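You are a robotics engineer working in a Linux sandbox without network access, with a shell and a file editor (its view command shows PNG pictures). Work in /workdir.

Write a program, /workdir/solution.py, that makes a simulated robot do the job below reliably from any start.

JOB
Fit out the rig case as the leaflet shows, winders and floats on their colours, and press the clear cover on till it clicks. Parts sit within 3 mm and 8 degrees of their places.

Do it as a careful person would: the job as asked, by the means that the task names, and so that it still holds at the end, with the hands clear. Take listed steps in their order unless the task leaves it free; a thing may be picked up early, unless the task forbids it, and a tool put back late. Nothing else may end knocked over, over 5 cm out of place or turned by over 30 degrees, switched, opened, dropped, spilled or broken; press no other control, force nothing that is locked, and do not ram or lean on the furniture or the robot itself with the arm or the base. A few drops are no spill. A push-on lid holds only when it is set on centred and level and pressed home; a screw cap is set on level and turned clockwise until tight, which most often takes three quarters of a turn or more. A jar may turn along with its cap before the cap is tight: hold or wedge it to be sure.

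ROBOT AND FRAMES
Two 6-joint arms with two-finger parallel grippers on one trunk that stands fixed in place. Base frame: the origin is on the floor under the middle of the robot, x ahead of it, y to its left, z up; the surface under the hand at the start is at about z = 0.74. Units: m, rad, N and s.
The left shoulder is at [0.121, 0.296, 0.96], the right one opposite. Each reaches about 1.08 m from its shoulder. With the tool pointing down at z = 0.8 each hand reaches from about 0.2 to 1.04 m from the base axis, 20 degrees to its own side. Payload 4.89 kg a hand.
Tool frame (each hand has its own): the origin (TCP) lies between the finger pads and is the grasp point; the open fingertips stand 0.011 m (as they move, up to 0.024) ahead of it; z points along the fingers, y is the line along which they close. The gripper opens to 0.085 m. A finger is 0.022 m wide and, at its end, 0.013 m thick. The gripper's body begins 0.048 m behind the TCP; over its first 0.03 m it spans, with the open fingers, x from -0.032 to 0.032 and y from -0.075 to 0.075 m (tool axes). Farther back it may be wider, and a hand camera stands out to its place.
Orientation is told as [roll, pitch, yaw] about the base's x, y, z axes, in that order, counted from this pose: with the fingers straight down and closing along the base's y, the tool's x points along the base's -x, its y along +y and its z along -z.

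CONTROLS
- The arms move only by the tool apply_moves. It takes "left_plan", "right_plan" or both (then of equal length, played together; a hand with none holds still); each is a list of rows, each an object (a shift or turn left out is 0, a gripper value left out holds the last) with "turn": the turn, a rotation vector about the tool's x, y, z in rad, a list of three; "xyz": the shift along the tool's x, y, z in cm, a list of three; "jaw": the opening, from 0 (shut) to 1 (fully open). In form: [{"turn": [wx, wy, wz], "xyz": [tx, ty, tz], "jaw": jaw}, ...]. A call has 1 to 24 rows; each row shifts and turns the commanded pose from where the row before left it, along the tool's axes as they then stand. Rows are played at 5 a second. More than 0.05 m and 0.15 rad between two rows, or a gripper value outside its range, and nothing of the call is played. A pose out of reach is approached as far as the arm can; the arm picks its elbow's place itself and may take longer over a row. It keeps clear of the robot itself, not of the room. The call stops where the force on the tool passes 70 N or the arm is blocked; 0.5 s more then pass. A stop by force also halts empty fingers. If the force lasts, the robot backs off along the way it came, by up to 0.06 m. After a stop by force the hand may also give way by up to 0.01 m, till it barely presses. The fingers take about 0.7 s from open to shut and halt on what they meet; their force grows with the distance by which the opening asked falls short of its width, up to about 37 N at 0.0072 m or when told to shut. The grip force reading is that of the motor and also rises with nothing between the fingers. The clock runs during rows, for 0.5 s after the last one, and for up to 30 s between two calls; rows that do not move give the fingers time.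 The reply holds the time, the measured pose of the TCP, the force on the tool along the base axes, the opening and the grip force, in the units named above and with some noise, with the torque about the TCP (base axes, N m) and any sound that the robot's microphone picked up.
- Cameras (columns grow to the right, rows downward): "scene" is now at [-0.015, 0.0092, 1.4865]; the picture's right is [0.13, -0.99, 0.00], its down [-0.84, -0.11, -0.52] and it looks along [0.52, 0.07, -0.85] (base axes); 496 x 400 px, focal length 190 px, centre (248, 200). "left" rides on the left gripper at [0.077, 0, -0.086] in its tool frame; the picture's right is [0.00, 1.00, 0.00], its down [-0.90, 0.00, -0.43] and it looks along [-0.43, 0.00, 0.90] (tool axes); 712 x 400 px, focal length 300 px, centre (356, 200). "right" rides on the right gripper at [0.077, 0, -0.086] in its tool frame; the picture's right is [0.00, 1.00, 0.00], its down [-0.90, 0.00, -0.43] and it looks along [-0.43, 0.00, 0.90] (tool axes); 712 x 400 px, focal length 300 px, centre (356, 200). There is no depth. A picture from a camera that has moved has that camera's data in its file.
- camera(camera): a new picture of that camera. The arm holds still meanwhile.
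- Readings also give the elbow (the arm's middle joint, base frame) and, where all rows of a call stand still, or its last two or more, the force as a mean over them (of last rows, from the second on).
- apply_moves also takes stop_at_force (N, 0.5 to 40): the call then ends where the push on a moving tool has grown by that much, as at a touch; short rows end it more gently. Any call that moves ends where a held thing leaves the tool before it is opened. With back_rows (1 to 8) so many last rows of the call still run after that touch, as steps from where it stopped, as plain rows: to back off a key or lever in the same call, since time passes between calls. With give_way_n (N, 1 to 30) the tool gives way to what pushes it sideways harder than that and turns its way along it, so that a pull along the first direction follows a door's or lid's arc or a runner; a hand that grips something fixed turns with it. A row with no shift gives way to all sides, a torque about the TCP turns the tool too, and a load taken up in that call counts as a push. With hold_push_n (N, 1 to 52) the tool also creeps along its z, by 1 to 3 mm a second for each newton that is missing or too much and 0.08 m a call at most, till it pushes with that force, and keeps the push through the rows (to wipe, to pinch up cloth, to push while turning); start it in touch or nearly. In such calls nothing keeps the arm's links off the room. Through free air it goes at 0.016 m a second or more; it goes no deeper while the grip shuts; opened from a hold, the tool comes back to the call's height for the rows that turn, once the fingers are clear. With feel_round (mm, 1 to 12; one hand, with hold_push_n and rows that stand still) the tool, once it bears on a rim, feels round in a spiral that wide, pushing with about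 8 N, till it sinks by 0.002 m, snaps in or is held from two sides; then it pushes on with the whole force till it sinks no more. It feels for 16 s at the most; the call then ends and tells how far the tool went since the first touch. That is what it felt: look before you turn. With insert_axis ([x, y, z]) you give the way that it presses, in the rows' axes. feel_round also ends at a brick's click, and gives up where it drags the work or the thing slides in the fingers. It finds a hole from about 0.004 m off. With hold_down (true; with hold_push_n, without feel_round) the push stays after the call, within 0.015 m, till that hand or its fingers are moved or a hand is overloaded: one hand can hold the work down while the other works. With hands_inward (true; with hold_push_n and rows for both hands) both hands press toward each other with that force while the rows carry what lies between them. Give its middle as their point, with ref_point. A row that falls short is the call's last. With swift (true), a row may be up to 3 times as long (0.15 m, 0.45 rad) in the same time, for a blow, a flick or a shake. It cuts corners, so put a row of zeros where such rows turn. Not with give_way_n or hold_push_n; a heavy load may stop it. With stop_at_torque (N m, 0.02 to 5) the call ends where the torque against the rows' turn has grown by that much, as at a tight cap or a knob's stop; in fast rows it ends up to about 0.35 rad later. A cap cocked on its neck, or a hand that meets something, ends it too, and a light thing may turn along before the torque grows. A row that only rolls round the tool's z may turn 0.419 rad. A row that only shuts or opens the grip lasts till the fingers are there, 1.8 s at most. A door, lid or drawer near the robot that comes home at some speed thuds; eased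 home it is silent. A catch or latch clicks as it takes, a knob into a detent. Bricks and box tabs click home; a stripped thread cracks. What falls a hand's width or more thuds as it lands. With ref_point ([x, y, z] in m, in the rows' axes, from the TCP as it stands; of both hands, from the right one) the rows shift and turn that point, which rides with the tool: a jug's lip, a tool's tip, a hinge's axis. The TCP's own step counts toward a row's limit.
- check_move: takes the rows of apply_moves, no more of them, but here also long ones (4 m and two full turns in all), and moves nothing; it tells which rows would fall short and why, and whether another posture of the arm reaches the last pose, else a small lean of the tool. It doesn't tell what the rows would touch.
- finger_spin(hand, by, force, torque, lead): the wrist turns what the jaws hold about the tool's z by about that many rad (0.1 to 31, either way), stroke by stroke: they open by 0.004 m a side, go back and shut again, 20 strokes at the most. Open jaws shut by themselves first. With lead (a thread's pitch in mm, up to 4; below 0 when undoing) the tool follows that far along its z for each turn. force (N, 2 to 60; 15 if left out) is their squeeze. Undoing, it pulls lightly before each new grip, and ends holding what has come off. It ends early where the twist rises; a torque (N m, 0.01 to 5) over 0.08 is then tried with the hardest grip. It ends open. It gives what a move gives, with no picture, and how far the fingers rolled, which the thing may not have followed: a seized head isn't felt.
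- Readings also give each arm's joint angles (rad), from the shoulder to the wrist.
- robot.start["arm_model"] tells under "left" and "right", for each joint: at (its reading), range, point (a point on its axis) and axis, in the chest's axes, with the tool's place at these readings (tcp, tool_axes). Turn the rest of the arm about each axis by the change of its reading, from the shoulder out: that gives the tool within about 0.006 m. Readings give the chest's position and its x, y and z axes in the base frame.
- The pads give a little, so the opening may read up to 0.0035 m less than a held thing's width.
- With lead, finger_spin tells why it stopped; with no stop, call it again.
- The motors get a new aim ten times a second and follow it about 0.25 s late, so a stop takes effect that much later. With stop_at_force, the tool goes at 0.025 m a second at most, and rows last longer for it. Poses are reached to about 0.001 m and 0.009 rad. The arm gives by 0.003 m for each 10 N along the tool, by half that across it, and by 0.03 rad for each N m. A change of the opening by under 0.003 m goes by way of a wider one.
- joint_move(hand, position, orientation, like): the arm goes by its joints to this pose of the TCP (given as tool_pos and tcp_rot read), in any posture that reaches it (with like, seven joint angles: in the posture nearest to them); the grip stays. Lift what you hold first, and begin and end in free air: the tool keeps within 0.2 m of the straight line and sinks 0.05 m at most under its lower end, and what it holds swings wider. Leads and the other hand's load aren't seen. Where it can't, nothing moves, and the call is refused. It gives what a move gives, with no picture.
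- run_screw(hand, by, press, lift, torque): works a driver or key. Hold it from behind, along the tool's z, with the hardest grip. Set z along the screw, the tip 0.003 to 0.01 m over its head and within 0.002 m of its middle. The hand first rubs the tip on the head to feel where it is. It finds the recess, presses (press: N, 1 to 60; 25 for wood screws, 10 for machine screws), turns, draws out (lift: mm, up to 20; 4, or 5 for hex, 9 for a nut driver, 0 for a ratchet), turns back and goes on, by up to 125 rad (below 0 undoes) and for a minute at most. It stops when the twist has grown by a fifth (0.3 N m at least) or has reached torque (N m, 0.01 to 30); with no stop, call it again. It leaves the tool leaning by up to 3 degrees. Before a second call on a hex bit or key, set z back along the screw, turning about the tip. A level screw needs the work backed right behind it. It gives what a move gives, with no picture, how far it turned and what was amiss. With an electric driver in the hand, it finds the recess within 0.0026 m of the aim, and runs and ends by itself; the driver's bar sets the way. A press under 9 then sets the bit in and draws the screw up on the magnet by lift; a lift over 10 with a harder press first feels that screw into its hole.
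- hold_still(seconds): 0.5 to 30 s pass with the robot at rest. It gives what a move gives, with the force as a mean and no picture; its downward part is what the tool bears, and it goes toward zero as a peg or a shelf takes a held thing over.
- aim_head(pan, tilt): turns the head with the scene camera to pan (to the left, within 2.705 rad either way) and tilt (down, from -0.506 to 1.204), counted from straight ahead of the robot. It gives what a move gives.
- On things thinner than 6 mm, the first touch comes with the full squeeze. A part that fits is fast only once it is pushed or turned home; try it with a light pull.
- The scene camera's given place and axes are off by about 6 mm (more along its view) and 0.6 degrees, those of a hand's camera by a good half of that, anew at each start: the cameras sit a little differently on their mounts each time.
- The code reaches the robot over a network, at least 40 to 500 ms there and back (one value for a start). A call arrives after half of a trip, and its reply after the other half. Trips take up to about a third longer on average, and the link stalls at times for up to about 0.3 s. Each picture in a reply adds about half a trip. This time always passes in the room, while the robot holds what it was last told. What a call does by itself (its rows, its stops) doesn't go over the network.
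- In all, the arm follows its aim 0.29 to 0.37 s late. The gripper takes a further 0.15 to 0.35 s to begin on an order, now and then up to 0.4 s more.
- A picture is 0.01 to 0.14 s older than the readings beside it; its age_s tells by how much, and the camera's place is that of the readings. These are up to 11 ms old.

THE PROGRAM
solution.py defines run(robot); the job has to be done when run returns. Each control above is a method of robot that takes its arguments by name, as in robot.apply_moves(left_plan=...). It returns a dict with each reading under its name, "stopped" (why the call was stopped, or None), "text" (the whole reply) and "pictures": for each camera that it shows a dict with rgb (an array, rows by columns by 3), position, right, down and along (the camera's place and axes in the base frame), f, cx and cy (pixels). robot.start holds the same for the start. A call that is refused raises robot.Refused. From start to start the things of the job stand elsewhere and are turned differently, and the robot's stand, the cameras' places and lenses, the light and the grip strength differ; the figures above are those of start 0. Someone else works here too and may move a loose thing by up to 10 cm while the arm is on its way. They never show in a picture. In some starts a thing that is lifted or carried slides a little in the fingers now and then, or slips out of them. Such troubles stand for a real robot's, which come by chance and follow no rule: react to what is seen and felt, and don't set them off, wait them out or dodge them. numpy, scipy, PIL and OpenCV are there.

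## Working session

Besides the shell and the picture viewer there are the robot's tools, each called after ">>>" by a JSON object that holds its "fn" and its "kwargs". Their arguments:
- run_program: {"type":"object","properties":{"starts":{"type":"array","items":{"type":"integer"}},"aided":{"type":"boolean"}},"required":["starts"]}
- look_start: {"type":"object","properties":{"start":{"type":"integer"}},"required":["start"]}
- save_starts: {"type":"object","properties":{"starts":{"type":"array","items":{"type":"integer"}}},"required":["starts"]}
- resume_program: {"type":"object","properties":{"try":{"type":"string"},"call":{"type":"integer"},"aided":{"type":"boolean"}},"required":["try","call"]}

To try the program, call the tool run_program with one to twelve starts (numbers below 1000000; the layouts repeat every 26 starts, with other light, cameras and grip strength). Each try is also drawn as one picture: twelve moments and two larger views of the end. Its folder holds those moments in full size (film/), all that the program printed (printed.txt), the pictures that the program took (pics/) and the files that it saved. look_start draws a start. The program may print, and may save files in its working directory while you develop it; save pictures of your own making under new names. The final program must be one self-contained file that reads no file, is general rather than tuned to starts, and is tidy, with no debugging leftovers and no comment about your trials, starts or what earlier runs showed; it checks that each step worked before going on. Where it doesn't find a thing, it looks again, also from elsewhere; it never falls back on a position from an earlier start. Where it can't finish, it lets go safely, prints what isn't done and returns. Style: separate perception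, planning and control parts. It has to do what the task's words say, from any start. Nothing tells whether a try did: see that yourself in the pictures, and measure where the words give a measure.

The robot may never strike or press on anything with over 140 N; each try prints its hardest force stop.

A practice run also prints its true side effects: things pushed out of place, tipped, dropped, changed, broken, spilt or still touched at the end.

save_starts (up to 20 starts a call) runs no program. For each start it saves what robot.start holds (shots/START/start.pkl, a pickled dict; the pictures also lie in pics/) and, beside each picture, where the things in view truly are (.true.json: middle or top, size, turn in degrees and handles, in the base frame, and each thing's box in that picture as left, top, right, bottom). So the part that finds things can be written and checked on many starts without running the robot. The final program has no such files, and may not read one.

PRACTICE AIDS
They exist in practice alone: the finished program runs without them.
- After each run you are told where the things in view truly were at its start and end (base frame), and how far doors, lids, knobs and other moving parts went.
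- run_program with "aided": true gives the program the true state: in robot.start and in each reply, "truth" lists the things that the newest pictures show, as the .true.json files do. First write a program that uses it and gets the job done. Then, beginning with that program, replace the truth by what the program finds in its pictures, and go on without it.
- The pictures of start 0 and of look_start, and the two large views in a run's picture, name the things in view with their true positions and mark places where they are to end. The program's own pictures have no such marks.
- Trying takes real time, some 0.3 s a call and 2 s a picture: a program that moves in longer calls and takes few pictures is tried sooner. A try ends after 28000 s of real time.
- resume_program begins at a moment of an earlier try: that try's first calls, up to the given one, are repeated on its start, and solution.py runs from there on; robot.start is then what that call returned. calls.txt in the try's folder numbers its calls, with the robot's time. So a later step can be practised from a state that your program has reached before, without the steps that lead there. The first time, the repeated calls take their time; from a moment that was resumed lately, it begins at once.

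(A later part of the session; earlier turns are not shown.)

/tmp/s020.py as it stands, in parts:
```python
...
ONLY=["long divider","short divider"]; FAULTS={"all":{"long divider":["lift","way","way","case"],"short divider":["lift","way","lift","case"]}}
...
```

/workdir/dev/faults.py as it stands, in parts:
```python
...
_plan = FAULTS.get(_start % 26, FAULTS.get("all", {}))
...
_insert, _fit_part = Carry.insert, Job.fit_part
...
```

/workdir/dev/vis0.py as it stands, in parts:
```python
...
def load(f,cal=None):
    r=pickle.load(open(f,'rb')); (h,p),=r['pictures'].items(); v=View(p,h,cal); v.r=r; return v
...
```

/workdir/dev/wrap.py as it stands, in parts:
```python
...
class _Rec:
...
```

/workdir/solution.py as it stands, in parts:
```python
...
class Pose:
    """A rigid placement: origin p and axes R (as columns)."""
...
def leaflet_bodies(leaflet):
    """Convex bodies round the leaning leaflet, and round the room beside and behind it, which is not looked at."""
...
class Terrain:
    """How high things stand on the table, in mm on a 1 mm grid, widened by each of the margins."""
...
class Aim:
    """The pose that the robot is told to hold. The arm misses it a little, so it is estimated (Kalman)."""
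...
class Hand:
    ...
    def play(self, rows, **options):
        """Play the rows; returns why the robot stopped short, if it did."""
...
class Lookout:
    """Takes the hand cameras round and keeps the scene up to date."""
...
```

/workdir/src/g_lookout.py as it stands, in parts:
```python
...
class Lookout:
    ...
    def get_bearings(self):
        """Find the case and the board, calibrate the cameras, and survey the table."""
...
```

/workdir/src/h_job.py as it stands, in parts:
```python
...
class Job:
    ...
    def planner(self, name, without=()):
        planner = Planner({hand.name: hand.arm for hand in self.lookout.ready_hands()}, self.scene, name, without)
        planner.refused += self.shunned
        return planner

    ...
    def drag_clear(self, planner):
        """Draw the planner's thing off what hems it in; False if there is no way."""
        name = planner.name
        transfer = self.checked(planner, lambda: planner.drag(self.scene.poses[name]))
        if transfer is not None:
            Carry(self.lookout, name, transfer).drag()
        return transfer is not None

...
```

```bash
cd /workdir && cat dev/faults.py build.sh; grep -n "sinker\|can't" runs/023_start180/log.txt | cut -c1-170 | head -40
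```

```text
import os, re
_start = int(re.findall(r"start(\d+)", os.getcwd())[-1])
_rng = np.random.default_rng(_start)
_plan = FAULTS.get(_start % 26, FAULTS.get("all", {}))
_todo = {k: list(v) for k, v in _plan.items() if v}
_insert, _fit_part = Carry.insert, Job.fit_part
def _drop(self):
    kind = (_todo.get(self.name) or [None]).pop(0)
    if kind is None: return _insert(self)
    hand, scene = self.hand, self.scene
    seat = self.transfer.leave.tool; take = self.transfer.home.tool
    if kind == "lift": goal = take.shifted([*_rng.uniform(-0.006, 0.006, 2), 0])
    elif kind == "way": goal = Pose(take.p + _rng.uniform(0.15, 0.6) * (seat.p - take.p), (take if _rng.random() < 0.5 else seat).R)
    elif kind == "case": goal = Pose(seat.p + _rng.uniform(0.0, 0.06) * unit(take.p - seat.p), seat.R)
    elif kind == "over": goal = seat
    hand.travel(goal.nudged(np.r_[0, 0, 0, _rng.uniform(-0.04, 0.04, 3)]))
    print(f"  [{_T['n']}] DROP", kind, self.name)
    hand.set_opening(min(hand.opening + 0.012, 0.085)); hand.play([{"jaw": 0}, {}])
    raise Setback("dropped for practice")
Carry.insert = _drop
def _only(self, name):
    only = _plan.get("only", ONLY)
    if only is None or name in only: _fit_part(self, name)
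Job.fit_part = _only
#!/bin/bash
cd /workdir
if [ "$1" = final ]; then cat src/*.py | grep -v '#DBG' > solution.py
elif [ "$1" = faults ]; then (cat src/*.py dev/wrap.py; echo "$2"; cat dev/faults.py) > solution.py
else cat src/*.py dev/wrap.py > solution.py; fi
python3 -c "compile(open('solution.py').read(),'s','exec')"; wc -l solution.py
17:  [110] survey small sinker 0.00 at [637.2 163.2 758. ] tilt 0.0 yaw 4.1 | err [ 0.2  1.2 -0. ] true tilt 0 yaw 13.0
18:  [110] survey medium sinker 0.00 at [381.4  72.7 769. ] tilt 0.0 yaw 0.4 | err [0.4 0.7 0. ] true tilt 0 yaw 102.0
19:  [110] survey large sinker 0.00 at [589.8 135.3 751. ] tilt 90.0 yaw 11.3 | err [-0.2  0.3 -0. ] true tilt 90 yaw 91.0
124:  [368] examine small sinker 0.67 at [637.5 162.5 758. ] tilt 0.0 yaw 0.6 | err [ 0.5  0.5 -0. ] true tilt 0 yaw 13.0
125:  [368] rival large sinker 0.16 at [631.8 157.7 751. ] tilt 90.0 yaw 27.7 | err [41.8 22.7  0. ] true tilt 90 yaw 91.0
126:  [368] rival medium sinker 0.35 at [636.3 166.8 759.9] tilt 12.1 yaw 142.7 | err [255.3  94.8  -9.1] true tilt 0 yaw 102.0
128:  [374] confirm small sinker 0.61 at [638.  162.6 758. ] tilt 0.0 yaw 1.7 | err [ 1.   0.6 -0. ] true tilt 0 yaw 13.0
130:  [378] gripped small sinker 0.00 at [637.3 161.4 758. ] tilt 0.0 yaw -14.4 | err [ 0.3  0.4 -0. ] true tilt 0 yaw 13.0
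131:  [381] held small sinker 0.00 at [ 363.4 -395.6  851.1] tilt 0.0 yaw -70.4 | err [0.4 0.4 0.1] true tilt 0 yaw -43.0
133:  [384] held small sinker 0.00 at [ 366.5 -393.6  784.7] tilt 0.0 yaw -70.4 | err [ 0.5  0.4 -0.3] true tilt 0 yaw -43.0
137:  [392] seated? small sinker 0.25 at [ 365.9 -392.3  763. ] tilt 0.0 yaw 79.2 | err [-0.1  2.7  0. ] true tilt 0 yaw -36.0
138:  [398] examine medium sinker 0.77 at [380.9  72.2 769. ] tilt 0.0 yaw -12.3 | err [-0.1  0.2 -0. ] true tilt 0 yaw 102.0
139:  [398] rival large sinker 0.38 at [380.1  85.4 760. ] tilt 90.0 yaw -138.5 | err [-209.9  -49.6    9. ] true tilt 90 yaw 91.0
141:  [404] confirm medium sinker 0.60 at [381.1  72.7 769. ] tilt 0.0 yaw -0.4 | err [ 0.1  0.7 -0. ] true tilt 0 yaw 102.0
143:  [408] gripped medium sinker 0.00 at [381.5  72.9 769. ] tilt 0.0 yaw -42.3 | err [-0.5 -0.1 -0. ] true tilt 0 yaw 102.0
144:  [411] held medium sinker 0.00 at [ 373.3 -357.3  850.1] tilt 0.1 yaw -100.2 | err [0.3 0.7 0.1] true tilt 0 yaw 44.0
146:  [413] held medium sinker 0.00 at [ 371.9 -357.6  786. ] tilt 0.1 yaw -100.2 | err [-0.1 -0.6  0. ] true tilt 0 yaw 44.0
151:  [426] seated? medium sinker 0.30 at [ 373.  -357.3  765. ] tilt 0.0 yaw 71.4 | err [-0.  -0.3  0. ] true tilt 0 yaw 46.0
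152:  [432] examine large sinker 0.60 at [590.  134.9 751. ] tilt 90.0 yaw 1.4 | err [ 0.  -0.1 -0. ] true tilt 90 yaw 91.0
154:  [438] confirm large sinker 0.46 at [590.3 134.8 751. ] tilt 90.0 yaw -2.6 | err [ 0.3 -0.2 -0. ] true tilt 90 yaw 91.0
156:large sinker: the grip had the wrong width
157:  [449] examine large sinker 0.13 at [570.7 151.1 751. ] tilt 90.0 yaw -59.4 | err [-105.3   83.1    0. ] true tilt 90 yaw -167.0
158:  [458] sighted large sinker 0.56 at [677.2  68.4 751. ] tilt 90.0 yaw -84.2 | err [ 1.2  0.4 -0. ] true tilt 90 yaw -167.0
159:  [464] examine large sinker 0.57 at [676.9  68.2 751. ] tilt 90.0 yaw -79.8 | err [0.9 0.2 0. ] true tilt 90 yaw -167.0
160:large sinker: the fingers can't get at it
161:  [470] examine large sinker 0.57 at [676.7  68.1 751. ] tilt 90.0 yaw 14.5 | err [0.7 0.1 0. ] true tilt 90 yaw -167.0
162:large sinker: the fingers can't get at it
196:  [534] seated? small sinker 0.28 at [ 366.1 -392.1  763. ] tilt 0.0 yaw 78.3 | err [-0.9  0.9  0. ] true tilt 0 yaw -36.0
197:  [534] seated? medium sinker 0.40 at [ 373.3 -356.   765. ] tilt 0.0 yaw 67.2 | err [ 0.3 -0.   0. ] true tilt 0 yaw 46.0
200:  [540] examine large sinker 0.57 at [676.8  68.5 751. ] tilt 90.0 yaw -53.8 | err [0.8 0.5 0. ] true tilt 90 yaw -167.0
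201:large sinker: the fingers can't get at it
211:  [546] seated? small sinker 0.26 at [ 366.  -392.9  763. ] tilt 0.0 yaw 84.1 | err [-1.   0.1  0. ] true tilt 0 yaw -36.0
212:  [546] seated? medium sinker 0.40 at [ 373.4 -356.2  765. ] tilt 0.0 yaw 64.1 | err [ 0.4 -0.2  0. ] true tilt 0 yaw 46.0
215:  [552] examine large sinker 0.56 at [676.5  68.6 751. ] tilt 90.0 yaw -79.5 | err [0.5 0.6 0. ] true tilt 90 yaw -167.0
216:large sinker: the fingers can't get at it
226:  [558] seated? small sinker 0.33 at [ 367.5 -390.9  763. ] tilt 0.0 yaw 89.8 | err [0.5 2.1 0. ] true tilt 0 yaw -36.0
227:  [558] seated? medium sinker 0.43 at [ 372.9 -356.1  765. ] tilt 0.0 yaw 78.2 | err [-0.1 -0.1  0. ] true tilt 0 yaw 46.0
230:Not in place: large sinker, cover
```

```bash
cd /workdir && cat > dev/resume.py <<'E'

def _bearings(self):
    D = pickle.load(open(f"/workdir/dev/ex_{RUN}.pk", "rb")); d = min(D["ex"], key=lambda e: abs(e["i"] - AT))["scene"]
    f = lambda p: p and Pose(*p); sc = self.scene
    sc.case, sc.board, sc.leaflet = f(d["case"]), f(d["board"]), f(d["leaflet"])
    sc.poses = {k: f(v) for k, v in d["poses"].items()}; sc.seats = {k: f(v) for k, v in d["seats"].items()}; sc.seated = set(d["seated"])
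    e = min(D["ex"], key=lambda e: abs(e["i"] - AT)); sc.poses[e["name"]] = Pose(*e["guess"])
    for h, (p, R, g) in D["cams"].items():
        hand = self.hands[h]; hand.camera.mount = Pose(p, R); hand.camera.gains = g; self.calibrated[h] = hand
        hand.skyline = Terrain(leaflet_bodies(sc.leaflet))
    self.hands["left"].play([{}])
    for hand in self.hands.values(): hand.aim = Aim(hand.tool)
    return True
Lookout.get_bearings = _bearings
_init = _Rec.__init__
def _init2(s, r):
    _init(s, r); st = dict(pickle.load(open(f"/workdir/runs/{RUN}/log0000.pk", "rb"))[0][2])
    st["pictures"] = {c: {**p, "rgb": cv2.imdecode(p["rgb"], 1)} for c, p in st["pictures"].items()}; s.start = st
_Rec.__init__ = _init2
E
sed -i 's|^else cat|elif [ "$1" = resume ]; then (cat src/*.py dev/wrap.py; echo "RUN=\\"$2\\"; AT=$3"; cat dev/resume.py) > solution.py\nelse cat|' build.sh; ./build.sh resume 023_start180 464; tail -32 solution.py | head -5; sed -n 462,466p runs/023_start180/calls.txt
```

```text
2527 solution.py
def run(robot):
    import builtins
    out = open("log.txt", "w"); real = builtins.print
    def both(*a, **k):
        real(*a, file=out, flush=True)
462 705.4 s check_move
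463 709.1 s apply_moves
464 709.2 s camera
465 712.0 s check_move
466 715.6 s apply_moves
```

>>> {"fn": "resume_program", "kwargs": {"try": "023_start180", "call": 464, "aided": true}}

```text
start 180: the program ran to its end; ended at 1124 s after 247 calls; force stops 0; side effects: none; picture: runs/025_start180/film.png
truly, at the start (base frame, m): rig case middle [0.345, -0.297, 0.752], turned 80.0 degrees; long divider middle [0.44, 0.095, 0.77], turned -90.0 degrees; short divider middle [0.315, 0.165, 0.77], turned -90.0 degrees; red rig winder middle [0.394, 0.207, 0.775], turned 116.0 degrees; orange rig winder middle [0.496, -0.12, 0.748], turned 32.0 degrees; yellow rig winder middle [0.496, 0.258, 0.775], turned -35.0 degrees; green rig winder middle [0.302, 0.243, 0.775], turned -166.0 degrees; blue rig winder middle [0.47, 0.148, 0.775], turned -3.0 degrees; spare hook tub middle [0.282, -0.033, 0.766], turned 30.0 degrees; small sinker middle [0.637, 0.162, 0.758], turned 13.0 degrees; large sinker middle [0.59, 0.135, 0.751], turned 91.0 degrees; orange float middle [0.621, -0.021, 0.767], turned 144.0 degrees; white float middle [0.248, 0.082, 0.767], turned -151.0 degrees; clear cover middle [0.547, -0.285, 0.782], turned -97.0 degrees; case leaflet middle [0.773, -0.106, 0.873], turned -94.0 degrees; red beaded hook middle [0.509, -0.562, 0.756], turned -76.0 degrees
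truly, at the end (base frame, m): rig case middle [0.344, -0.297, 0.752], turned 80.0 degrees; long divider middle [0.345, -0.298, 0.766], turned -100.0 degrees; short divider middle [0.383, -0.286, 0.766], turned -10.0 degrees; red rig winder middle [0.292, -0.387, 0.771], turned 79.0 degrees; orange rig winder middle [0.298, -0.353, 0.771], turned -100.0 degrees; yellow rig winder middle [0.304, -0.32, 0.771], turned -101.0 degrees; green rig winder middle [0.311, -0.286, 0.771], turned -100.0 degrees; blue rig winder middle [0.315, -0.253, 0.771], turned -100.0 degrees; spare hook tub middle [0.323, -0.205, 0.762], turned 34.0 degrees; medium sinker middle [0.372, -0.359, 0.765], turned 80.0 degrees; large sinker middle [0.379, -0.319, 0.767], turned 129.0 degrees; orange float middle [0.39, -0.254, 0.772], turned 78.0 degrees; white float middle [0.398, -0.213, 0.772], turned -165.0 degrees; clear cover middle [0.344, -0.297, 0.794], turned -100.0 degrees
large sinker: the grip had the wrong width
The rig case is fitted out and closed.
```

```bash
cd /workdir; cut -c1-170 runs/025_start180/log.txt | grep -v " case case" | head -70
```

```text
  [1] survey orange float 0.00 at [620.  -20.9 767. ] tilt 0.0 yaw -21.3 | err [-1.   0.1  0. ] true tilt 0 yaw 144.0
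  [1] survey white float 0.00 at [248.   83.3 768.9] tilt 5.5 yaw -1.1 | err [-0.   1.3  1.9] true tilt 0 yaw -151.0
  [1] survey cover 0.00 at [ 547.  -284.5  782. ] tilt 0.0 yaw 83.6 | err [-0.   0.5  0. ] true tilt 0 yaw -97.0
  [1] survey long divider 0.00 at [ 345.4 -296.   766. ] tilt 0.0 yaw 79.9 | err [-0.6  2.   0. ] true tilt 0 yaw -100.0
  [1] survey short divider 0.00 at [ 383.5 -284.6  766. ] tilt 0.0 yaw 169.9 | err [-0.5  1.4  0. ] true tilt 0 yaw -10.0
  [1] survey red winder 0.00 at [ 292.9 -385.2  771. ] tilt 90.0 yaw 79.9 | err [-0.1  0.8  0. ] true tilt 0 yaw 79.0
  [1] survey orange winder 0.00 at [ 298.9 -351.8  771. ] tilt 90.0 yaw 79.9 | err [-0.1  1.2  0. ] true tilt 141 yaw -100.0
  [1] survey yellow winder 0.00 at [ 304.9 -318.3  771. ] tilt 90.0 yaw 79.9 | err [-0.1  0.7  0. ] true tilt 0 yaw -101.0
  [1] survey green winder 0.00 at [ 310.8 -284.8  771. ] tilt 90.0 yaw 79.9 | err [-1.2  1.2  0. ] true tilt 18 yaw -100.0
  [1] survey blue winder 0.00 at [ 316.8 -251.3  771. ] tilt 90.0 yaw 79.9 | err [-0.2  0.7  0. ] true tilt 0 yaw -100.0
  [1] survey tub 0.00 at [ 325.2 -204.1  762. ] tilt 0.0 yaw 79.9 | err [1.2 0.9 0. ] true tilt 0 yaw 34.0
  [1] survey small sinker 0.00 at [ 366.5 -394.4  763. ] tilt 0.0 yaw 79.9 | err [-0.5  0.6  0. ] true tilt 0 yaw -70.0
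  [1] survey medium sinker 0.00 at [ 373.  -357.8  765. ] tilt 0.0 yaw 79.9
  [1] survey large sinker 0.00 at [677.2  68.4 751. ] tilt 90.0 yaw -84.2 | err [ 86.2 -59.6  -0. ] true tilt 90 yaw -88.0
  [9] examine large sinker 0.12 at [674.3  67.5 751. ] tilt 90.0 yaw -85.9 | err [ 83.3 -60.5  -0. ] true tilt 90 yaw -88.0
  [17] sighted large sinker 0.61 at [590.3 127.8 751. ] tilt 90.0 yaw 3.3 | err [-0.7 -0.2  0. ] true tilt 90 yaw -88.0
  [23] examine large sinker 0.58 at [590.9 127.8 751. ] tilt 90.0 yaw 9.8 | err [-0.1 -0.2 -0. ] true tilt 90 yaw -88.0
   plan left 6.8 3.0 refused 0
  [29] confirm large sinker 0.50 at [591.2 127.8 751. ] tilt 90.0 yaw 4.8 | err [ 0.2 -0.2 -0. ] true tilt 90 yaw -88.0
   width 0.0001 0.022 17.4
large sinker: the grip had the wrong width
  [43] examine large sinker 0.14 at [570.8 122.6 751. ] tilt 90.0 yaw -10.0 | err [-103.2   62.6    0. ] true tilt 90 yaw 178.0
  [52] sighted large sinker 0.71 at [674.8  60.3 751. ] tilt 90.0 yaw 77.9 | err [0.8 0.3 0. ] true tilt 90 yaw 178.0
  [58] examine large sinker 0.58 at [674.9  59.9 751. ] tilt 90.0 yaw -48.3 | err [ 0.9 -0.1 -0. ] true tilt 90 yaw 178.0
   plan left 12.2 8.666666666666666 refused 0
  [64] confirm large sinker 0.48 at [675.   60.2 751. ] tilt 90.0 yaw 40.4 | err [ 1.   0.2 -0. ] true tilt 90 yaw 178.0
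   width 0.043 0.044 20.9
  [67] gripped large sinker 0.00 at [674.9  60.6 751. ] tilt 90.0 yaw -91.5 | err [ 0.9  0.6 -0. ] true tilt 90 yaw 179.0
   set down False [ 0.62 -0.65  0.1 ]
  [80] examine large sinker 0.69 at [ 431.6 -131.4  751. ] tilt 90.0 yaw 58.1 | err [ 0.6 -0.4 -0. ] true tilt 90 yaw 150.0
   plan left 12.9 4.0 refused 0
  [87] confirm large sinker 0.51 at [ 431.1 -132.3  751. ] tilt 90.0 yaw 59.9 | err [ 0.1 -1.3 -0. ] true tilt 90 yaw 150.0
   width 0.0218 0.022 20.6
  [90] gripped large sinker 0.00 at [ 431.5 -131.3  751. ] tilt 90.0 yaw 59.4 | err [ 0.5 -0.3 -0. ] true tilt 90 yaw 150.0
   set down False [ 1.1  -0.58 -0.4 ]
  [103] examine large sinker 0.71 at [ 430.8 -130.6  761.6] tilt 0.2 yaw -43.4 | err [-0.2  0.4 -0.4] true tilt 0 yaw 156.0
   plan left 3.6 0.0 refused 0
  [109] confirm large sinker 0.56 at [ 430.8 -130.6  761.6] tilt 0.2 yaw -46.7 | err [-0.2  0.4 -0.4] true tilt 0 yaw 156.0
   width 0.0222 0.022 21.1
  [112] gripped large sinker 0.00 at [ 431.6 -129.8  761.6] tilt 0.2 yaw -43.4 | err [-0.4  0.2 -0.4] true tilt 1 yaw 155.0
  [115] held large sinker 0.00 at [ 382.5 -319.4  854.9] tilt 0.2 yaw -70.0 | err [ 0.5  0.6 -0.1] true tilt 1 yaw 129.0
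  [118] held large sinker 0.00 at [ 381.8 -319.1  788.5] tilt 0.2 yaw -70.0 | err [-0.2 -0.1 -0.5] true tilt 1 yaw 129.0
   thread False [0. 0. 0.] [-0.7  -0.39 -0.7 ] [-0.2  0.4  0.7]
   eye large sinker [True]
  [130] examine orange float 0.84 at [620.  -21.4 767. ] tilt 0.0 yaw 10.3 | err [-1.  -0.4 -0. ] true tilt 0 yaw 144.0
   plan left 3.7 0.0 refused 0
  [136] confirm orange float 0.64 at [620.8 -21.9 767. ] tilt 0.0 yaw -8.4 | err [-0.2 -0.9 -0. ] true tilt 0 yaw 144.0
   width 0.0246 0.025 21.0
  [142] gripped orange float 0.00 at [620.8 -20.2 767. ] tilt 0.0 yaw -34.7 | err [-0.2 -0.2  0. ] true tilt 0 yaw 143.0
  [145] held orange float 0.00 at [ 391.3 -252.3  859.9] tilt 0.1 yaw -100.0 | err [ 0.3  0.7 -0.1] true tilt 0 yaw 78.0
  [147] held orange float 0.00 at [ 393.3 -254.5  790.8] tilt 0.1 yaw -100.0 | err [ 0.3  0.5 -0.2] true tilt 0 yaw 78.0
   thread False [0. 0. 0.] [ 0.02 -0.46 11.4 ] [ 0.7  0.5 -0.1]
   thread True [0.21 1.18 0.  ] [ 0.   -0.54 -0.1 ] [-0.1  0.   3.9]
  [160] seated? orange float 0.58 at [ 391.3 -255.8  772. ] tilt 0.0 yaw 73.3 | err [-0.7 -0.8  0. ] true tilt 0 yaw 78.0
  [166] examine white float 0.82 at [248.5  81.6 769.4] tilt 2.3 yaw 4.1 | err [ 0.5 -0.4  2.4] true tilt 0 yaw -151.0
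   plan left 3.6 0.0 refused 0
  [172] confirm white float 0.65 at [248.7  81.7 769.4] tilt 2.3 yaw -10.4 | err [ 0.7 -0.3  2.4] true tilt 0 yaw -151.0
   width 0.0249 0.025 20.7
  [175] gripped white float 0.00 at [249.2  82.5 769.5] tilt 2.3 yaw -40.9 | err [ 0.2 -0.5  2.5] true tilt 0 yaw -150.0
  [178] held white float 0.00 at [ 399.6 -213.3  857.6] tilt 0.2 yaw -55.3 | err [-0.4 -0.3  2.6] true tilt 2 yaw -165.0
  [181] held white float 0.00 at [ 399.6 -212.8  791.9] tilt 0.2 yaw -55.3 | err [0.6 0.2 1.9] true tilt 2 yaw -165.0
   thread False [0. 0. 0.] [ 0.04  0.17 15.95] [ 0.1 -0.3 -0.1]
   thread False [0.21 1.18 0.  ] [-0.17 -1.02 16.15] [0.4 1.  0.4]
   thread False [0.21 1.18 0.  ] [ 0.53 -0.02 15.95] [ 0.3 -1.   0.7]
   thread False [-1.18  0.21  0.  ] [-1.08  0.85 16.15] [-0.5 -0.7  0.3]
   thread False [-0.21 -1.18  0.  ] [-0.45 -0.35  2.15] [0.1 0.3 0.4]
  [207] seated? white float 0.61 at [ 398.5 -213.8  772. ] tilt 0.0 yaw 75.7 | err [ 0.5 -0.8  0. ] true tilt 0 yaw -165.0
  [213] seated? long divider 0.92 at [ 344.7 -297.7  766. ] tilt 0.0 yaw 80.1 | err [-0.3  0.3  0. ] true tilt 0 yaw -100.0
  [213] seated? short divider 0.85 at [ 382.8 -285.6  766. ] tilt 0.0 yaw 169.9 | err [-0.2  0.4 -0. ] true tilt 0 yaw -10.0
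  [213] seated? red winder 0.62 at [ 292.5 -386.8  771. ] tilt 90.0 yaw -94.2 | err [-0.5  0.2  0. ] true tilt 0 yaw 79.0
```

```bash
cd /workdir && cat >> dev/faults.py <<'E'
_advance, _do = Job.advance, Job.do
_drags = list(_plan.get("drag", []))
def _adv(self, name):
    if name in _drags:
        _drags.remove(name); ok = self.drag_clear(self.planner(name)); print(f"  [{_T['n']}] FORCED drag", name, ok)
        if ok: return True
    return _advance(self, name)
Job.advance = _adv
def _do2(self):
    if _plan.get("only", ONLY) == ["cover"]:
        self.lookout.get_bearings(); _fit_part(self, "cover")
    else: _do(self)
Job.do = _do2
E
./build.sh faults 'ONLY=["cover"]; FAULTS={24:{"only":["large sinker","orange winder"],"drag":["large sinker","orange winder"]}, 17:{"only":["medium sinker"],"drag":["medium sinker"]}, 4:{"only":["small sinker"],"drag":["small sinker"]}, 0:{"cover":["lift"]},1:{"cover":["way"]},2:{"cover":["way"]},3:{"cover":["case"]},5:{"cover":["case"]},6:{"cover":["over"]},7:{"cover":["over"]},8:{"cover":["way"]},9:{"cover":["case"]}}'; python3 dev/t_replay.py 024_start157 <(cat src/*.py) 100; grep -h "lost" runs/02[1-4]*/log.txt | awk '{print $3,$4}' | sort | uniq -c
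```

```text
2547 solution.py
call 1 peak MB 133 cpu 1
call 9 peak MB 197 cpu 3
call 27 peak MB 235 cpu 10
call 71 peak MB 361 cpu 29
calls 101 peak MB 371 cpu 31
      4 blue winder
      2 green winder
      5 large sinker
      5 long divider
     11 medium sinker
      4 orange float
      2 orange winder
      3 red winder
      6 short divider
      3 small sinker
      4 tub 0.00
      6 white float
      5 yellow winder
```

>>> {"fn": "run_program", "kwargs": {"starts": [24,17,4,0,1,3,6,9], "aided": true}}

```text
start 24: the program ran to its end; ended at 453 s after 251 calls; force stops 0; side effects: none; picture: runs/026_start24/film.png
truly, at the start (base frame, m): rig case middle [0.345, -0.297, 0.752], turned 80.0 degrees; long divider middle [0.44, 0.095, 0.77], turned -90.0 degrees; short divider middle [0.315, 0.165, 0.77], turned -90.0 degrees; red rig winder middle [0.394, 0.207, 0.775], turned 116.0 degrees; orange rig winder middle [0.496, -0.12, 0.748], turned 32.0 degrees; yellow rig winder middle [0.496, 0.258, 0.775], turned -35.0 degrees; green rig winder middle [0.302, 0.243, 0.775], turned -166.0 degrees; blue rig winder middle [0.47, 0.148, 0.775], turned -3.0 degrees; spare hook tub middle [0.282, -0.033, 0.766], turned 30.0 degrees; small sinker middle [0.637, 0.162, 0.758], turned 13.0 degrees; medium sinker middle [0.381, 0.072, 0.769], turned 102.0 degrees; large sinker middle [0.59, 0.135, 0.751], turned 91.0 degrees; orange float middle [0.621, -0.021, 0.767], turned 144.0 degrees; white float middle [0.248, 0.082, 0.767], turned -151.0 degrees; clear cover middle [0.547, -0.285, 0.782], turned -97.0 degrees; case parts board middle [0.42, 0.095, 0.753], turned -90.0 degrees
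truly, at the end (base frame, m): rig case middle [0.345, -0.297, 0.752], turned 80.0 degrees; long divider middle [0.44, 0.095, 0.77], turned -90.0 degrees; short divider middle [0.315, 0.165, 0.77], turned -90.0 degrees; red rig winder middle [0.394, 0.207, 0.775], turned 116.0 degrees; orange rig winder middle [0.298, -0.353, 0.771], turned 80.0 degrees; yellow rig winder middle [0.496, 0.258, 0.775], turned -35.0 degrees; green rig winder middle [0.302, 0.243, 0.775], turned -166.0 degrees; blue rig winder middle [0.47, 0.148, 0.775], turned -3.0 degrees; spare hook tub middle [0.282, -0.033, 0.766], turned 30.0 degrees; small sinker middle [0.637, 0.162, 0.758], turned 13.0 degrees; medium sinker middle [0.381, 0.072, 0.769], turned 102.0 degrees; large sinker middle [0.38, -0.319, 0.767], turned 34.0 degrees; orange float middle [0.621, -0.021, 0.767], turned 144.0 degrees; white float middle [0.248, 0.082, 0.767], turned -151.0 degrees; clear cover middle [0.547, -0.285, 0.782], turned -97.0 degrees
Not in place: long divider, short divider, red winder, yellow winder, green winder, blue winder, tub, small sinker, medium sinker, orange float, white float, cover

start 17: the program ran to its end; ended at 875 s after 564 calls; force stops 0; side effects: none; picture: runs/026_start17/film.png
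truly, at the start (base frame, m): rig case middle [0.654, -0.256, 0.752], turned -42.0 degrees; long divider middle [0.491, 0.06, 0.77], turned -45.0 degrees; short divider middle [0.354, 0.021, 0.77], turned -45.0 degrees; red rig winder middle [0.336, 0.179, 0.766], turned -78.0 degrees; orange rig winder middle [0.429, -0.124, 0.766], turned 28.0 degrees; yellow rig winder middle [0.433, 0.187, 0.775], turned 149.0 degrees; green rig winder middle [0.476, 0.238, 0.775], turned 50.0 degrees; blue rig winder middle [0.475, 0.024, 0.775], turned 49.0 degrees; spare hook tub middle [0.659, 0.122, 0.757], turned -32.0 degrees; medium sinker middle [0.543, -0.163, 0.749], turned -136.0 degrees; large sinker middle [0.402, -0.074, 0.771], turned 152.0 degrees; orange float middle [0.63, -0.046, 0.767], turned -45.0 degrees; white float middle [0.506, -0.16, 0.761], turned 133.0 degrees; clear cover middle [0.8, -0.11, 0.782], turned -45.0 degrees; case parts board middle [0.477, 0.046, 0.753], turned -45.0 degrees; case leaflet middle [0.838, 0.169, 0.873], turned -49.0 degrees
truly, at the end (base frame, m): rig case middle [0.654, -0.256, 0.752], turned -41.0 degrees; long divider middle [0.491, 0.06, 0.77], turned -45.0 degrees; short divider middle [0.354, 0.021, 0.77], turned -45.0 degrees; red rig winder middle [0.336, 0.179, 0.766], turned -78.0 degrees; orange rig winder middle [0.429, -0.124, 0.766], turned 28.0 degrees; yellow rig winder middle [0.433, 0.187, 0.775], turned 149.0 degrees; green rig winder middle [0.489, -0.101, 0.775], turned 113.0 degrees; blue rig winder middle [0.475, 0.024, 0.775], turned 49.0 degrees; spare hook tub middle [0.659, 0.122, 0.757], turned -32.0 degrees; small sinker middle [0.267, 0.071, 0.767], turned -50.0 degrees; medium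 sinker middle [0.586, -0.248, 0.765], turned 53.0 degrees; large sinker middle [0.402, -0.074, 0.771], turned 152.0 degrees; orange float middle [0.63, -0.046, 0.767], turned -45.0 degrees; white float middle [0.505, -0.159, 0.762], turned 133.0 degrees; clear cover middle [0.8, -0.11, 0.782], turned -45.0 degrees
medium sinker: it can't be found
Not in place: long divider, short divider, red winder, orange winder, yellow winder, green winder, blue winder, tub, small sinker, large sinker, orange float, white float, cover

start 4: the program ran to its end; ended at 410 s after 216 calls; force stops 0; side effects: none; picture: runs/026_start4/film.png
truly, at the start (base frame, m): rig case middle [0.434, -0.268, 0.752], turned -89.0 degrees; long divider middle [0.54, 0.095, 0.77], turned -90.0 degrees; short divider middle [0.415, 0.165, 0.77], turned -90.0 degrees; red rig winder middle [0.749, -0.074, 0.766], turned 166.0 degrees; orange rig winder middle [0.729, 0.017, 0.766], turned 45.0 degrees; yellow rig winder middle [0.449, 0.261, 0.775], turned 155.0 degrees; green rig winder middle [0.708, -0.079, 0.748], turned 77.0 degrees; blue rig winder middle [0.571, -0.071, 0.775], turned 49.0 degrees; spare hook tub middle [0.478, -0.067, 0.766], turned 78.0 degrees; small sinker middle [0.588, 0.283, 0.747], turned -178.0 degrees; medium sinker middle [0.623, 0.244, 0.769], turned 38.0 degrees; large sinker middle [0.419, 0.093, 0.771], turned -119.0 degrees; orange float middle [0.385, 0.197, 0.776], turned 80.0 degrees; white float middle [0.694, 0.118, 0.767], turned 30.0 degrees; clear cover middle [0.647, -0.246, 0.782], turned 88.0 degrees; red beaded hook middle [0.609, -0.562, 0.756], turned -76.0 degrees
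truly, at the end (base frame, m): rig case middle [0.434, -0.268, 0.752], turned -89.0 degrees; long divider middle [0.54, 0.095, 0.77], turned -90.0 degrees; short divider middle [0.415, 0.165, 0.77], turned -90.0 degrees; red rig winder middle [0.749, -0.074, 0.766], turned 166.0 degrees; orange rig winder middle [0.729, 0.017, 0.766], turned 45.0 degrees; yellow rig winder middle [0.421, -0.011, 0.775], turned 67.0 degrees; green rig winder middle [0.708, -0.079, 0.748], turned 77.0 degrees; blue rig winder middle [0.76, -0.221, 0.766], turned 90.0 degrees; spare hook tub middle [0.478, -0.067, 0.766], turned 78.0 degrees; small sinker middle [0.394, -0.176, 0.763], turned 26.0 degrees; medium sinker middle [0.623, 0.244, 0.769], turned 38.0 degrees; large sinker middle [0.419, 0.093, 0.771], turned -119.0 degrees; orange float middle [0.385, 0.197, 0.776], turned 80.0 degrees; white float middle [0.694, 0.118, 0.767], turned 30.0 degrees; clear cover middle [0.6, -0.334, 0.782], turned 90.0 degrees
Not in place: long divider, short divider, red winder, orange winder, yellow winder, green winder, blue winder, tub, medium sinker, large sinker, orange float, white float, cover

start 0: the program ran to its end; ended at 244 s after 139 calls; force stops 0; side effects: none; picture: runs/026_start0/film.png
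truly, at the start (base frame, m): rig case middle [0.328, -0.082, 0.752], turned -92.0 degrees; long divider middle [0.44, 0.245, 0.77], turned -90.0 degrees; short divider middle [0.315, 0.315, 0.77], turned -90.0 degrees; red rig winder middle [0.474, 0.18, 0.775], turned -166.0 degrees; orange rig winder middle [0.318, 0.199, 0.775], turned -172.0 degrees; yellow rig winder middle [0.624, 0.138, 0.766], turned 136.0 degrees; green rig winder middle [0.253, 0.295, 0.766], turned -179.0 degrees; blue rig winder middle [0.527, 0.404, 0.775], turned 24.0 degrees; spare hook tub middle [0.504, 0.077, 0.766], turned 20.0 degrees; large sinker middle [0.377, 0.344, 0.771], turned 43.0 degrees; orange float middle [0.376, 0.231, 0.776], turned 179.0 degrees; white float middle [0.465, 0.44, 0.767], turned 144.0 degrees; clear cover middle [0.52, -0.098, 0.782], turned -97.0 degrees; case leaflet middle [0.778, 0.092, 0.873], turned -93.0 degrees; case parts board middle [0.42, 0.245, 0.753], turned -90.0 degrees
truly, at the end (base frame, m): rig case middle [0.329, -0.082, 0.752], turned -92.0 degrees; long divider middle [0.44, 0.245, 0.77], turned -90.0 degrees; short divider middle [0.315, 0.315, 0.77], turned -90.0 degrees; red rig winder middle [0.474, 0.18, 0.775], turned -166.0 degrees; orange rig winder middle [0.318, 0.199, 0.775], turned -172.0 degrees; yellow rig winder middle [0.624, 0.138, 0.766], turned 136.0 degrees; green rig winder middle [0.253, 0.295, 0.766], turned -179.0 degrees; blue rig winder middle [0.527, 0.404, 0.775], turned 24.0 degrees; spare hook tub middle [0.504, 0.077, 0.766], turned 20.0 degrees; small sinker middle [0.262, 0.078, 0.758], turned -156.0 degrees; medium sinker middle [0.248, 0.216, 0.76], turned 73.0 degrees; large sinker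 middle [0.377, 0.344, 0.771], turned 43.0 degrees; orange float middle [0.376, 0.231, 0.776], turned 179.0 degrees; white float middle [0.465, 0.44, 0.767], turned 144.0 degrees; clear cover middle [0.329, -0.082, 0.794], turned -92.0 degrees
cover: dropped for practice
Not in place: long divider, short divider, red winder, orange winder, yellow winder, green winder, blue winder, tub, small sinker, medium sinker, large sinker, orange float, white float

start 1: the program ran to its end; ended at 243 s after 151 calls; force stops 0; side effects: none; picture: runs/026_start1/film.png
truly, at the start (base frame, m): rig case middle [0.363, -0.131, 0.752], turned -87.0 degrees; long divider middle [0.44, 0.245, 0.77], turned -90.0 degrees; short divider middle [0.315, 0.315, 0.77], turned -90.0 degrees; red rig winder middle [0.309, 0.027, 0.748], turned -5.0 degrees; orange rig winder middle [0.558, 0.316, 0.775], turned 36.0 degrees; yellow rig winder middle [0.336, 0.406, 0.775], turned -176.0 degrees; green rig winder middle [0.499, 0.055, 0.767], turned 76.0 degrees; blue rig winder middle [0.244, 0.151, 0.766], turned 172.0 degrees; spare hook tub middle [0.678, 0.347, 0.757], turned -160.0 degrees; medium sinker middle [0.594, 0.414, 0.76], turned 131.0 degrees; large sinker middle [0.302, 0.115, 0.771], turned -57.0 degrees; orange float middle [0.489, 0.156, 0.776], turned 7.0 degrees; white float middle [0.594, 0.144, 0.767], turned 122.0 degrees; clear cover middle [0.535, -0.09, 0.782], turned -90.0 degrees; case leaflet middle [0.739, 0.027, 0.873], turned -89.0 degrees; case parts board middle [0.42, 0.245, 0.753], turned -90.0 degrees
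truly, at the end (base frame, m): rig case middle [0.363, -0.131, 0.752], turned -87.0 degrees; long divider middle [0.44, 0.245, 0.77], turned -90.0 degrees; short divider middle [0.315, 0.315, 0.77], turned -90.0 degrees; red rig winder middle [0.309, 0.027, 0.748], turned -5.0 degrees; orange rig winder middle [0.558, 0.316, 0.775], turned 36.0 degrees; yellow rig winder middle [0.336, 0.406, 0.775], turned -176.0 degrees; green rig winder middle [0.503, 0.047, 0.748], turned 163.0 degrees; blue rig winder middle [0.244, 0.151, 0.766], turned 172.0 degrees; spare hook tub middle [0.678, 0.347, 0.757], turned -160.0 degrees; small sinker middle [0.37, 0.088, 0.767], turned -121.0 degrees; medium sinker middle [0.594, 0.414, 0.76], turned 131.0 degrees; large sinker middle [0.302, 0.115, 0.771], turned -57.0 degrees; orange float middle [0.489, 0.156, 0.776], turned 7.0 degrees; white float middle [0.594, 0.144, 0.767], turned 122.0 degrees; clear cover middle [0.363, -0.131, 0.794], turned -87.0 degrees
cover: dropped for practice
Not in place: long divider, short divider, red winder, orange winder, yellow winder, green winder, blue winder, tub, small sinker, medium sinker, large sinker, orange float, white float

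start 3: the program ran to its end; ended at 181 s after 126 calls; force stops 0; side effects: none; picture: runs/026_start3/film.png
truly, at the start (base frame, m): rig case middle [0.394, -0.155, 0.752], turned -85.0 degrees; long divider middle [0.49, 0.195, 0.77], turned -90.0 degrees; short divider middle [0.365, 0.265, 0.77], turned -90.0 degrees; red rig winder middle [0.649, 0.297, 0.766], turned -7.0 degrees; orange rig winder middle [0.318, 0.23, 0.766], turned 169.0 degrees; yellow rig winder middle [0.681, 0.172, 0.766], turned 68.0 degrees; green rig winder middle [0.696, 0.037, 0.766], turned 99.0 degrees; blue rig winder middle [0.708, 0.299, 0.766], turned 131.0 degrees; spare hook tub middle [0.474, 0.035, 0.766], turned -58.0 degrees; medium sinker middle [0.354, 0.099, 0.769], turned -22.0 degrees; large sinker middle [0.46, 0.177, 0.771], turned -156.0 degrees; orange float middle [0.555, 0.105, 0.776], turned 146.0 degrees; white float middle [0.693, 0.227, 0.767], turned -112.0 degrees; clear cover middle [0.627, -0.133, 0.782], turned -87.0 degrees; case parts board middle [0.47, 0.195, 0.753], turned -90.0 degrees; case leaflet middle [0.848, 0.035, 0.873], turned -88.0 degrees
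truly, at the end (base frame, m): rig case middle [0.393, -0.156, 0.752], turned -85.0 degrees; long divider middle [0.49, 0.195, 0.77], turned -90.0 degrees; short divider middle [0.365, 0.265, 0.77], turned -90.0 degrees; red rig winder middle [0.649, 0.297, 0.766], turned -7.0 degrees; orange rig winder middle [0.318, 0.23, 0.766], turned 169.0 degrees; yellow rig winder middle [0.681, 0.172, 0.766], turned 68.0 degrees; green rig winder middle [0.696, 0.037, 0.766], turned 99.0 degrees; blue rig winder middle [0.708, 0.299, 0.766], turned 131.0 degrees; spare hook tub middle [0.474, 0.035, 0.766], turned -58.0 degrees; small sinker middle [0.386, 0.183, 0.767], turned -34.0 degrees; medium sinker middle [0.354, 0.099, 0.769], turned -22.0 degrees; large sinker middle [0.46, 0.177, 0.771], turned -156.0 degrees; orange float middle [0.555, 0.105, 0.776], turned 146.0 degrees; white float middle [0.693, 0.227, 0.767], turned -112.0 degrees; clear cover middle [0.393, -0.156, 0.794], turned -85.0 degrees
cover: dropped for practice
Not in place: long divider, short divider, red winder, orange winder, yellow winder, green winder, blue winder, tub, small sinker, medium sinker, large sinker, orange float, white float

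start 6: the program ran to its end; ended at 208 s after 135 calls; force stops 0; side effects: none; picture: runs/026_start6/film.png
truly, at the start (base frame, m): rig case middle [0.304, -0.284, 0.752], turned -105.0 degrees; long divider middle [0.39, 0.095, 0.77], turned -90.0 degrees; short divider middle [0.265, 0.165, 0.77], turned -90.0 degrees; red rig winder middle [0.267, 0.011, 0.775], turned -118.0 degrees; orange rig winder middle [0.358, -0.046, 0.775], turned 162.0 degrees; yellow rig winder middle [0.587, 0.255, 0.766], turned 103.0 degrees; green rig winder middle [0.564, -0.093, 0.766], turned -87.0 degrees; blue rig winder middle [0.587, 0.019, 0.766], turned -138.0 degrees; spare hook tub middle [0.281, -0.066, 0.766], turned 23.0 degrees; medium sinker middle [0.353, 0.289, 0.76], turned -165.0 degrees; large sinker middle [0.503, -0.029, 0.771], turned -51.0 degrees; orange float middle [0.254, 0.245, 0.776], turned -17.0 degrees; white float middle [0.199, 0.183, 0.767], turned -171.0 degrees; clear cover middle [0.532, -0.283, 0.782], turned -77.0 degrees; case leaflet middle [0.763, -0.102, 0.873], turned -89.0 degrees; case parts board middle [0.37, 0.095, 0.753], turned -90.0 degrees
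truly, at the end (base frame, m): rig case middle [0.304, -0.284, 0.752], turned -105.0 degrees; long divider middle [0.39, 0.095, 0.77], turned -90.0 degrees; short divider middle [0.265, 0.165, 0.77], turned -90.0 degrees; red rig winder middle [0.267, 0.011, 0.775], turned -118.0 degrees; orange rig winder middle [0.358, -0.046, 0.775], turned 162.0 degrees; yellow rig winder middle [0.587, 0.255, 0.766], turned 103.0 degrees; green rig winder middle [0.564, -0.093, 0.766], turned -87.0 degrees; blue rig winder middle [0.587, 0.019, 0.766], turned -138.0 degrees; spare hook tub middle [0.281, -0.066, 0.766], turned 23.0 degrees; small sinker middle [0.455, 0.204, 0.767], turned 34.0 degrees; medium sinker middle [0.353, 0.289, 0.76], turned -165.0 degrees; large sinker middle [0.503, -0.029, 0.771], turned -51.0 degrees; orange float middle [0.254, 0.245, 0.776], turned -17.0 degrees; white float middle [0.199, 0.183, 0.767], turned -171.0 degrees; clear cover middle [0.304, -0.284, 0.794], turned -105.0 degrees
cover: dropped for practice
Not in place: long divider, short divider, red winder, orange winder, yellow winder, green winder, blue winder, tub, small sinker, medium sinker, large sinker, orange float, white float

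start 9: the program ran to its end; ended at 232 s after 137 calls; force stops 0; side effects: none; picture: runs/026_start9/film.png
truly, at the start (base frame, m): rig case middle [0.347, -0.313, 0.752], turned -99.0 degrees; long divider middle [0.44, 0.095, 0.77], turned -90.0 degrees; short divider middle [0.315, 0.165, 0.77], turned -90.0 degrees; red rig winder middle [0.424, 0.281, 0.766], turned -84.0 degrees; orange rig winder middle [0.602, 0.087, 0.766], turned 75.0 degrees; yellow rig winder middle [0.303, 0.087, 0.775], turned -169.0 degrees; green rig winder middle [0.281, -0.073, 0.775], turned -119.0 degrees; blue rig winder middle [0.617, 0.257, 0.748], turned -167.0 degrees; spare hook tub middle [0.605, -0.021, 0.757], turned -102.0 degrees; medium sinker middle [0.595, 0.028, 0.76], turned -92.0 degrees; large sinker middle [0.618, 0.183, 0.762], turned -62.0 degrees; orange float middle [0.453, 0.24, 0.776], turned -73.0 degrees; white float middle [0.613, -0.105, 0.767], turned 142.0 degrees; clear cover middle [0.55, -0.304, 0.782], turned -95.0 degrees; case parts board middle [0.42, 0.095, 0.753], turned -90.0 degrees; case leaflet middle [0.783, -0.1, 0.873], turned -96.0 degrees
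truly, at the end (base frame, m): rig case middle [0.349, -0.314, 0.752], turned -99.0 degrees; long divider middle [0.44, 0.095, 0.77], turned -90.0 degrees; short divider middle [0.315, 0.165, 0.77], turned -90.0 degrees; red rig winder middle [0.424, 0.281, 0.766], turned -84.0 degrees; orange rig winder middle [0.602, 0.087, 0.766], turned 75.0 degrees; yellow rig winder middle [0.303, 0.087, 0.775], turned -169.0 degrees; green rig winder middle [0.281, -0.073, 0.775], turned -119.0 degrees; blue rig winder middle [0.617, 0.257, 0.748], turned -167.0 degrees; spare hook tub middle [0.605, -0.021, 0.757], turned -102.0 degrees; small sinker middle [0.392, -0.071, 0.767], turned 23.0 degrees; medium sinker middle [0.595, 0.028, 0.76], turned -92.0 degrees; large sinker middle [0.618, 0.183, 0.762], turned -62.0 degrees; orange float middle [0.453, 0.24, 0.776], turned -73.0 degrees; white float middle [0.613, -0.105, 0.767], turned 142.0 degrees; clear cover middle [0.349, -0.314, 0.794], turned -99.0 degrees
cover: dropped for practice
Not in place: long divider, short divider, red winder, orange winder, yellow winder, green winder, blue winder, tub, small sinker, medium sinker, large sinker, orange float, white float
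```

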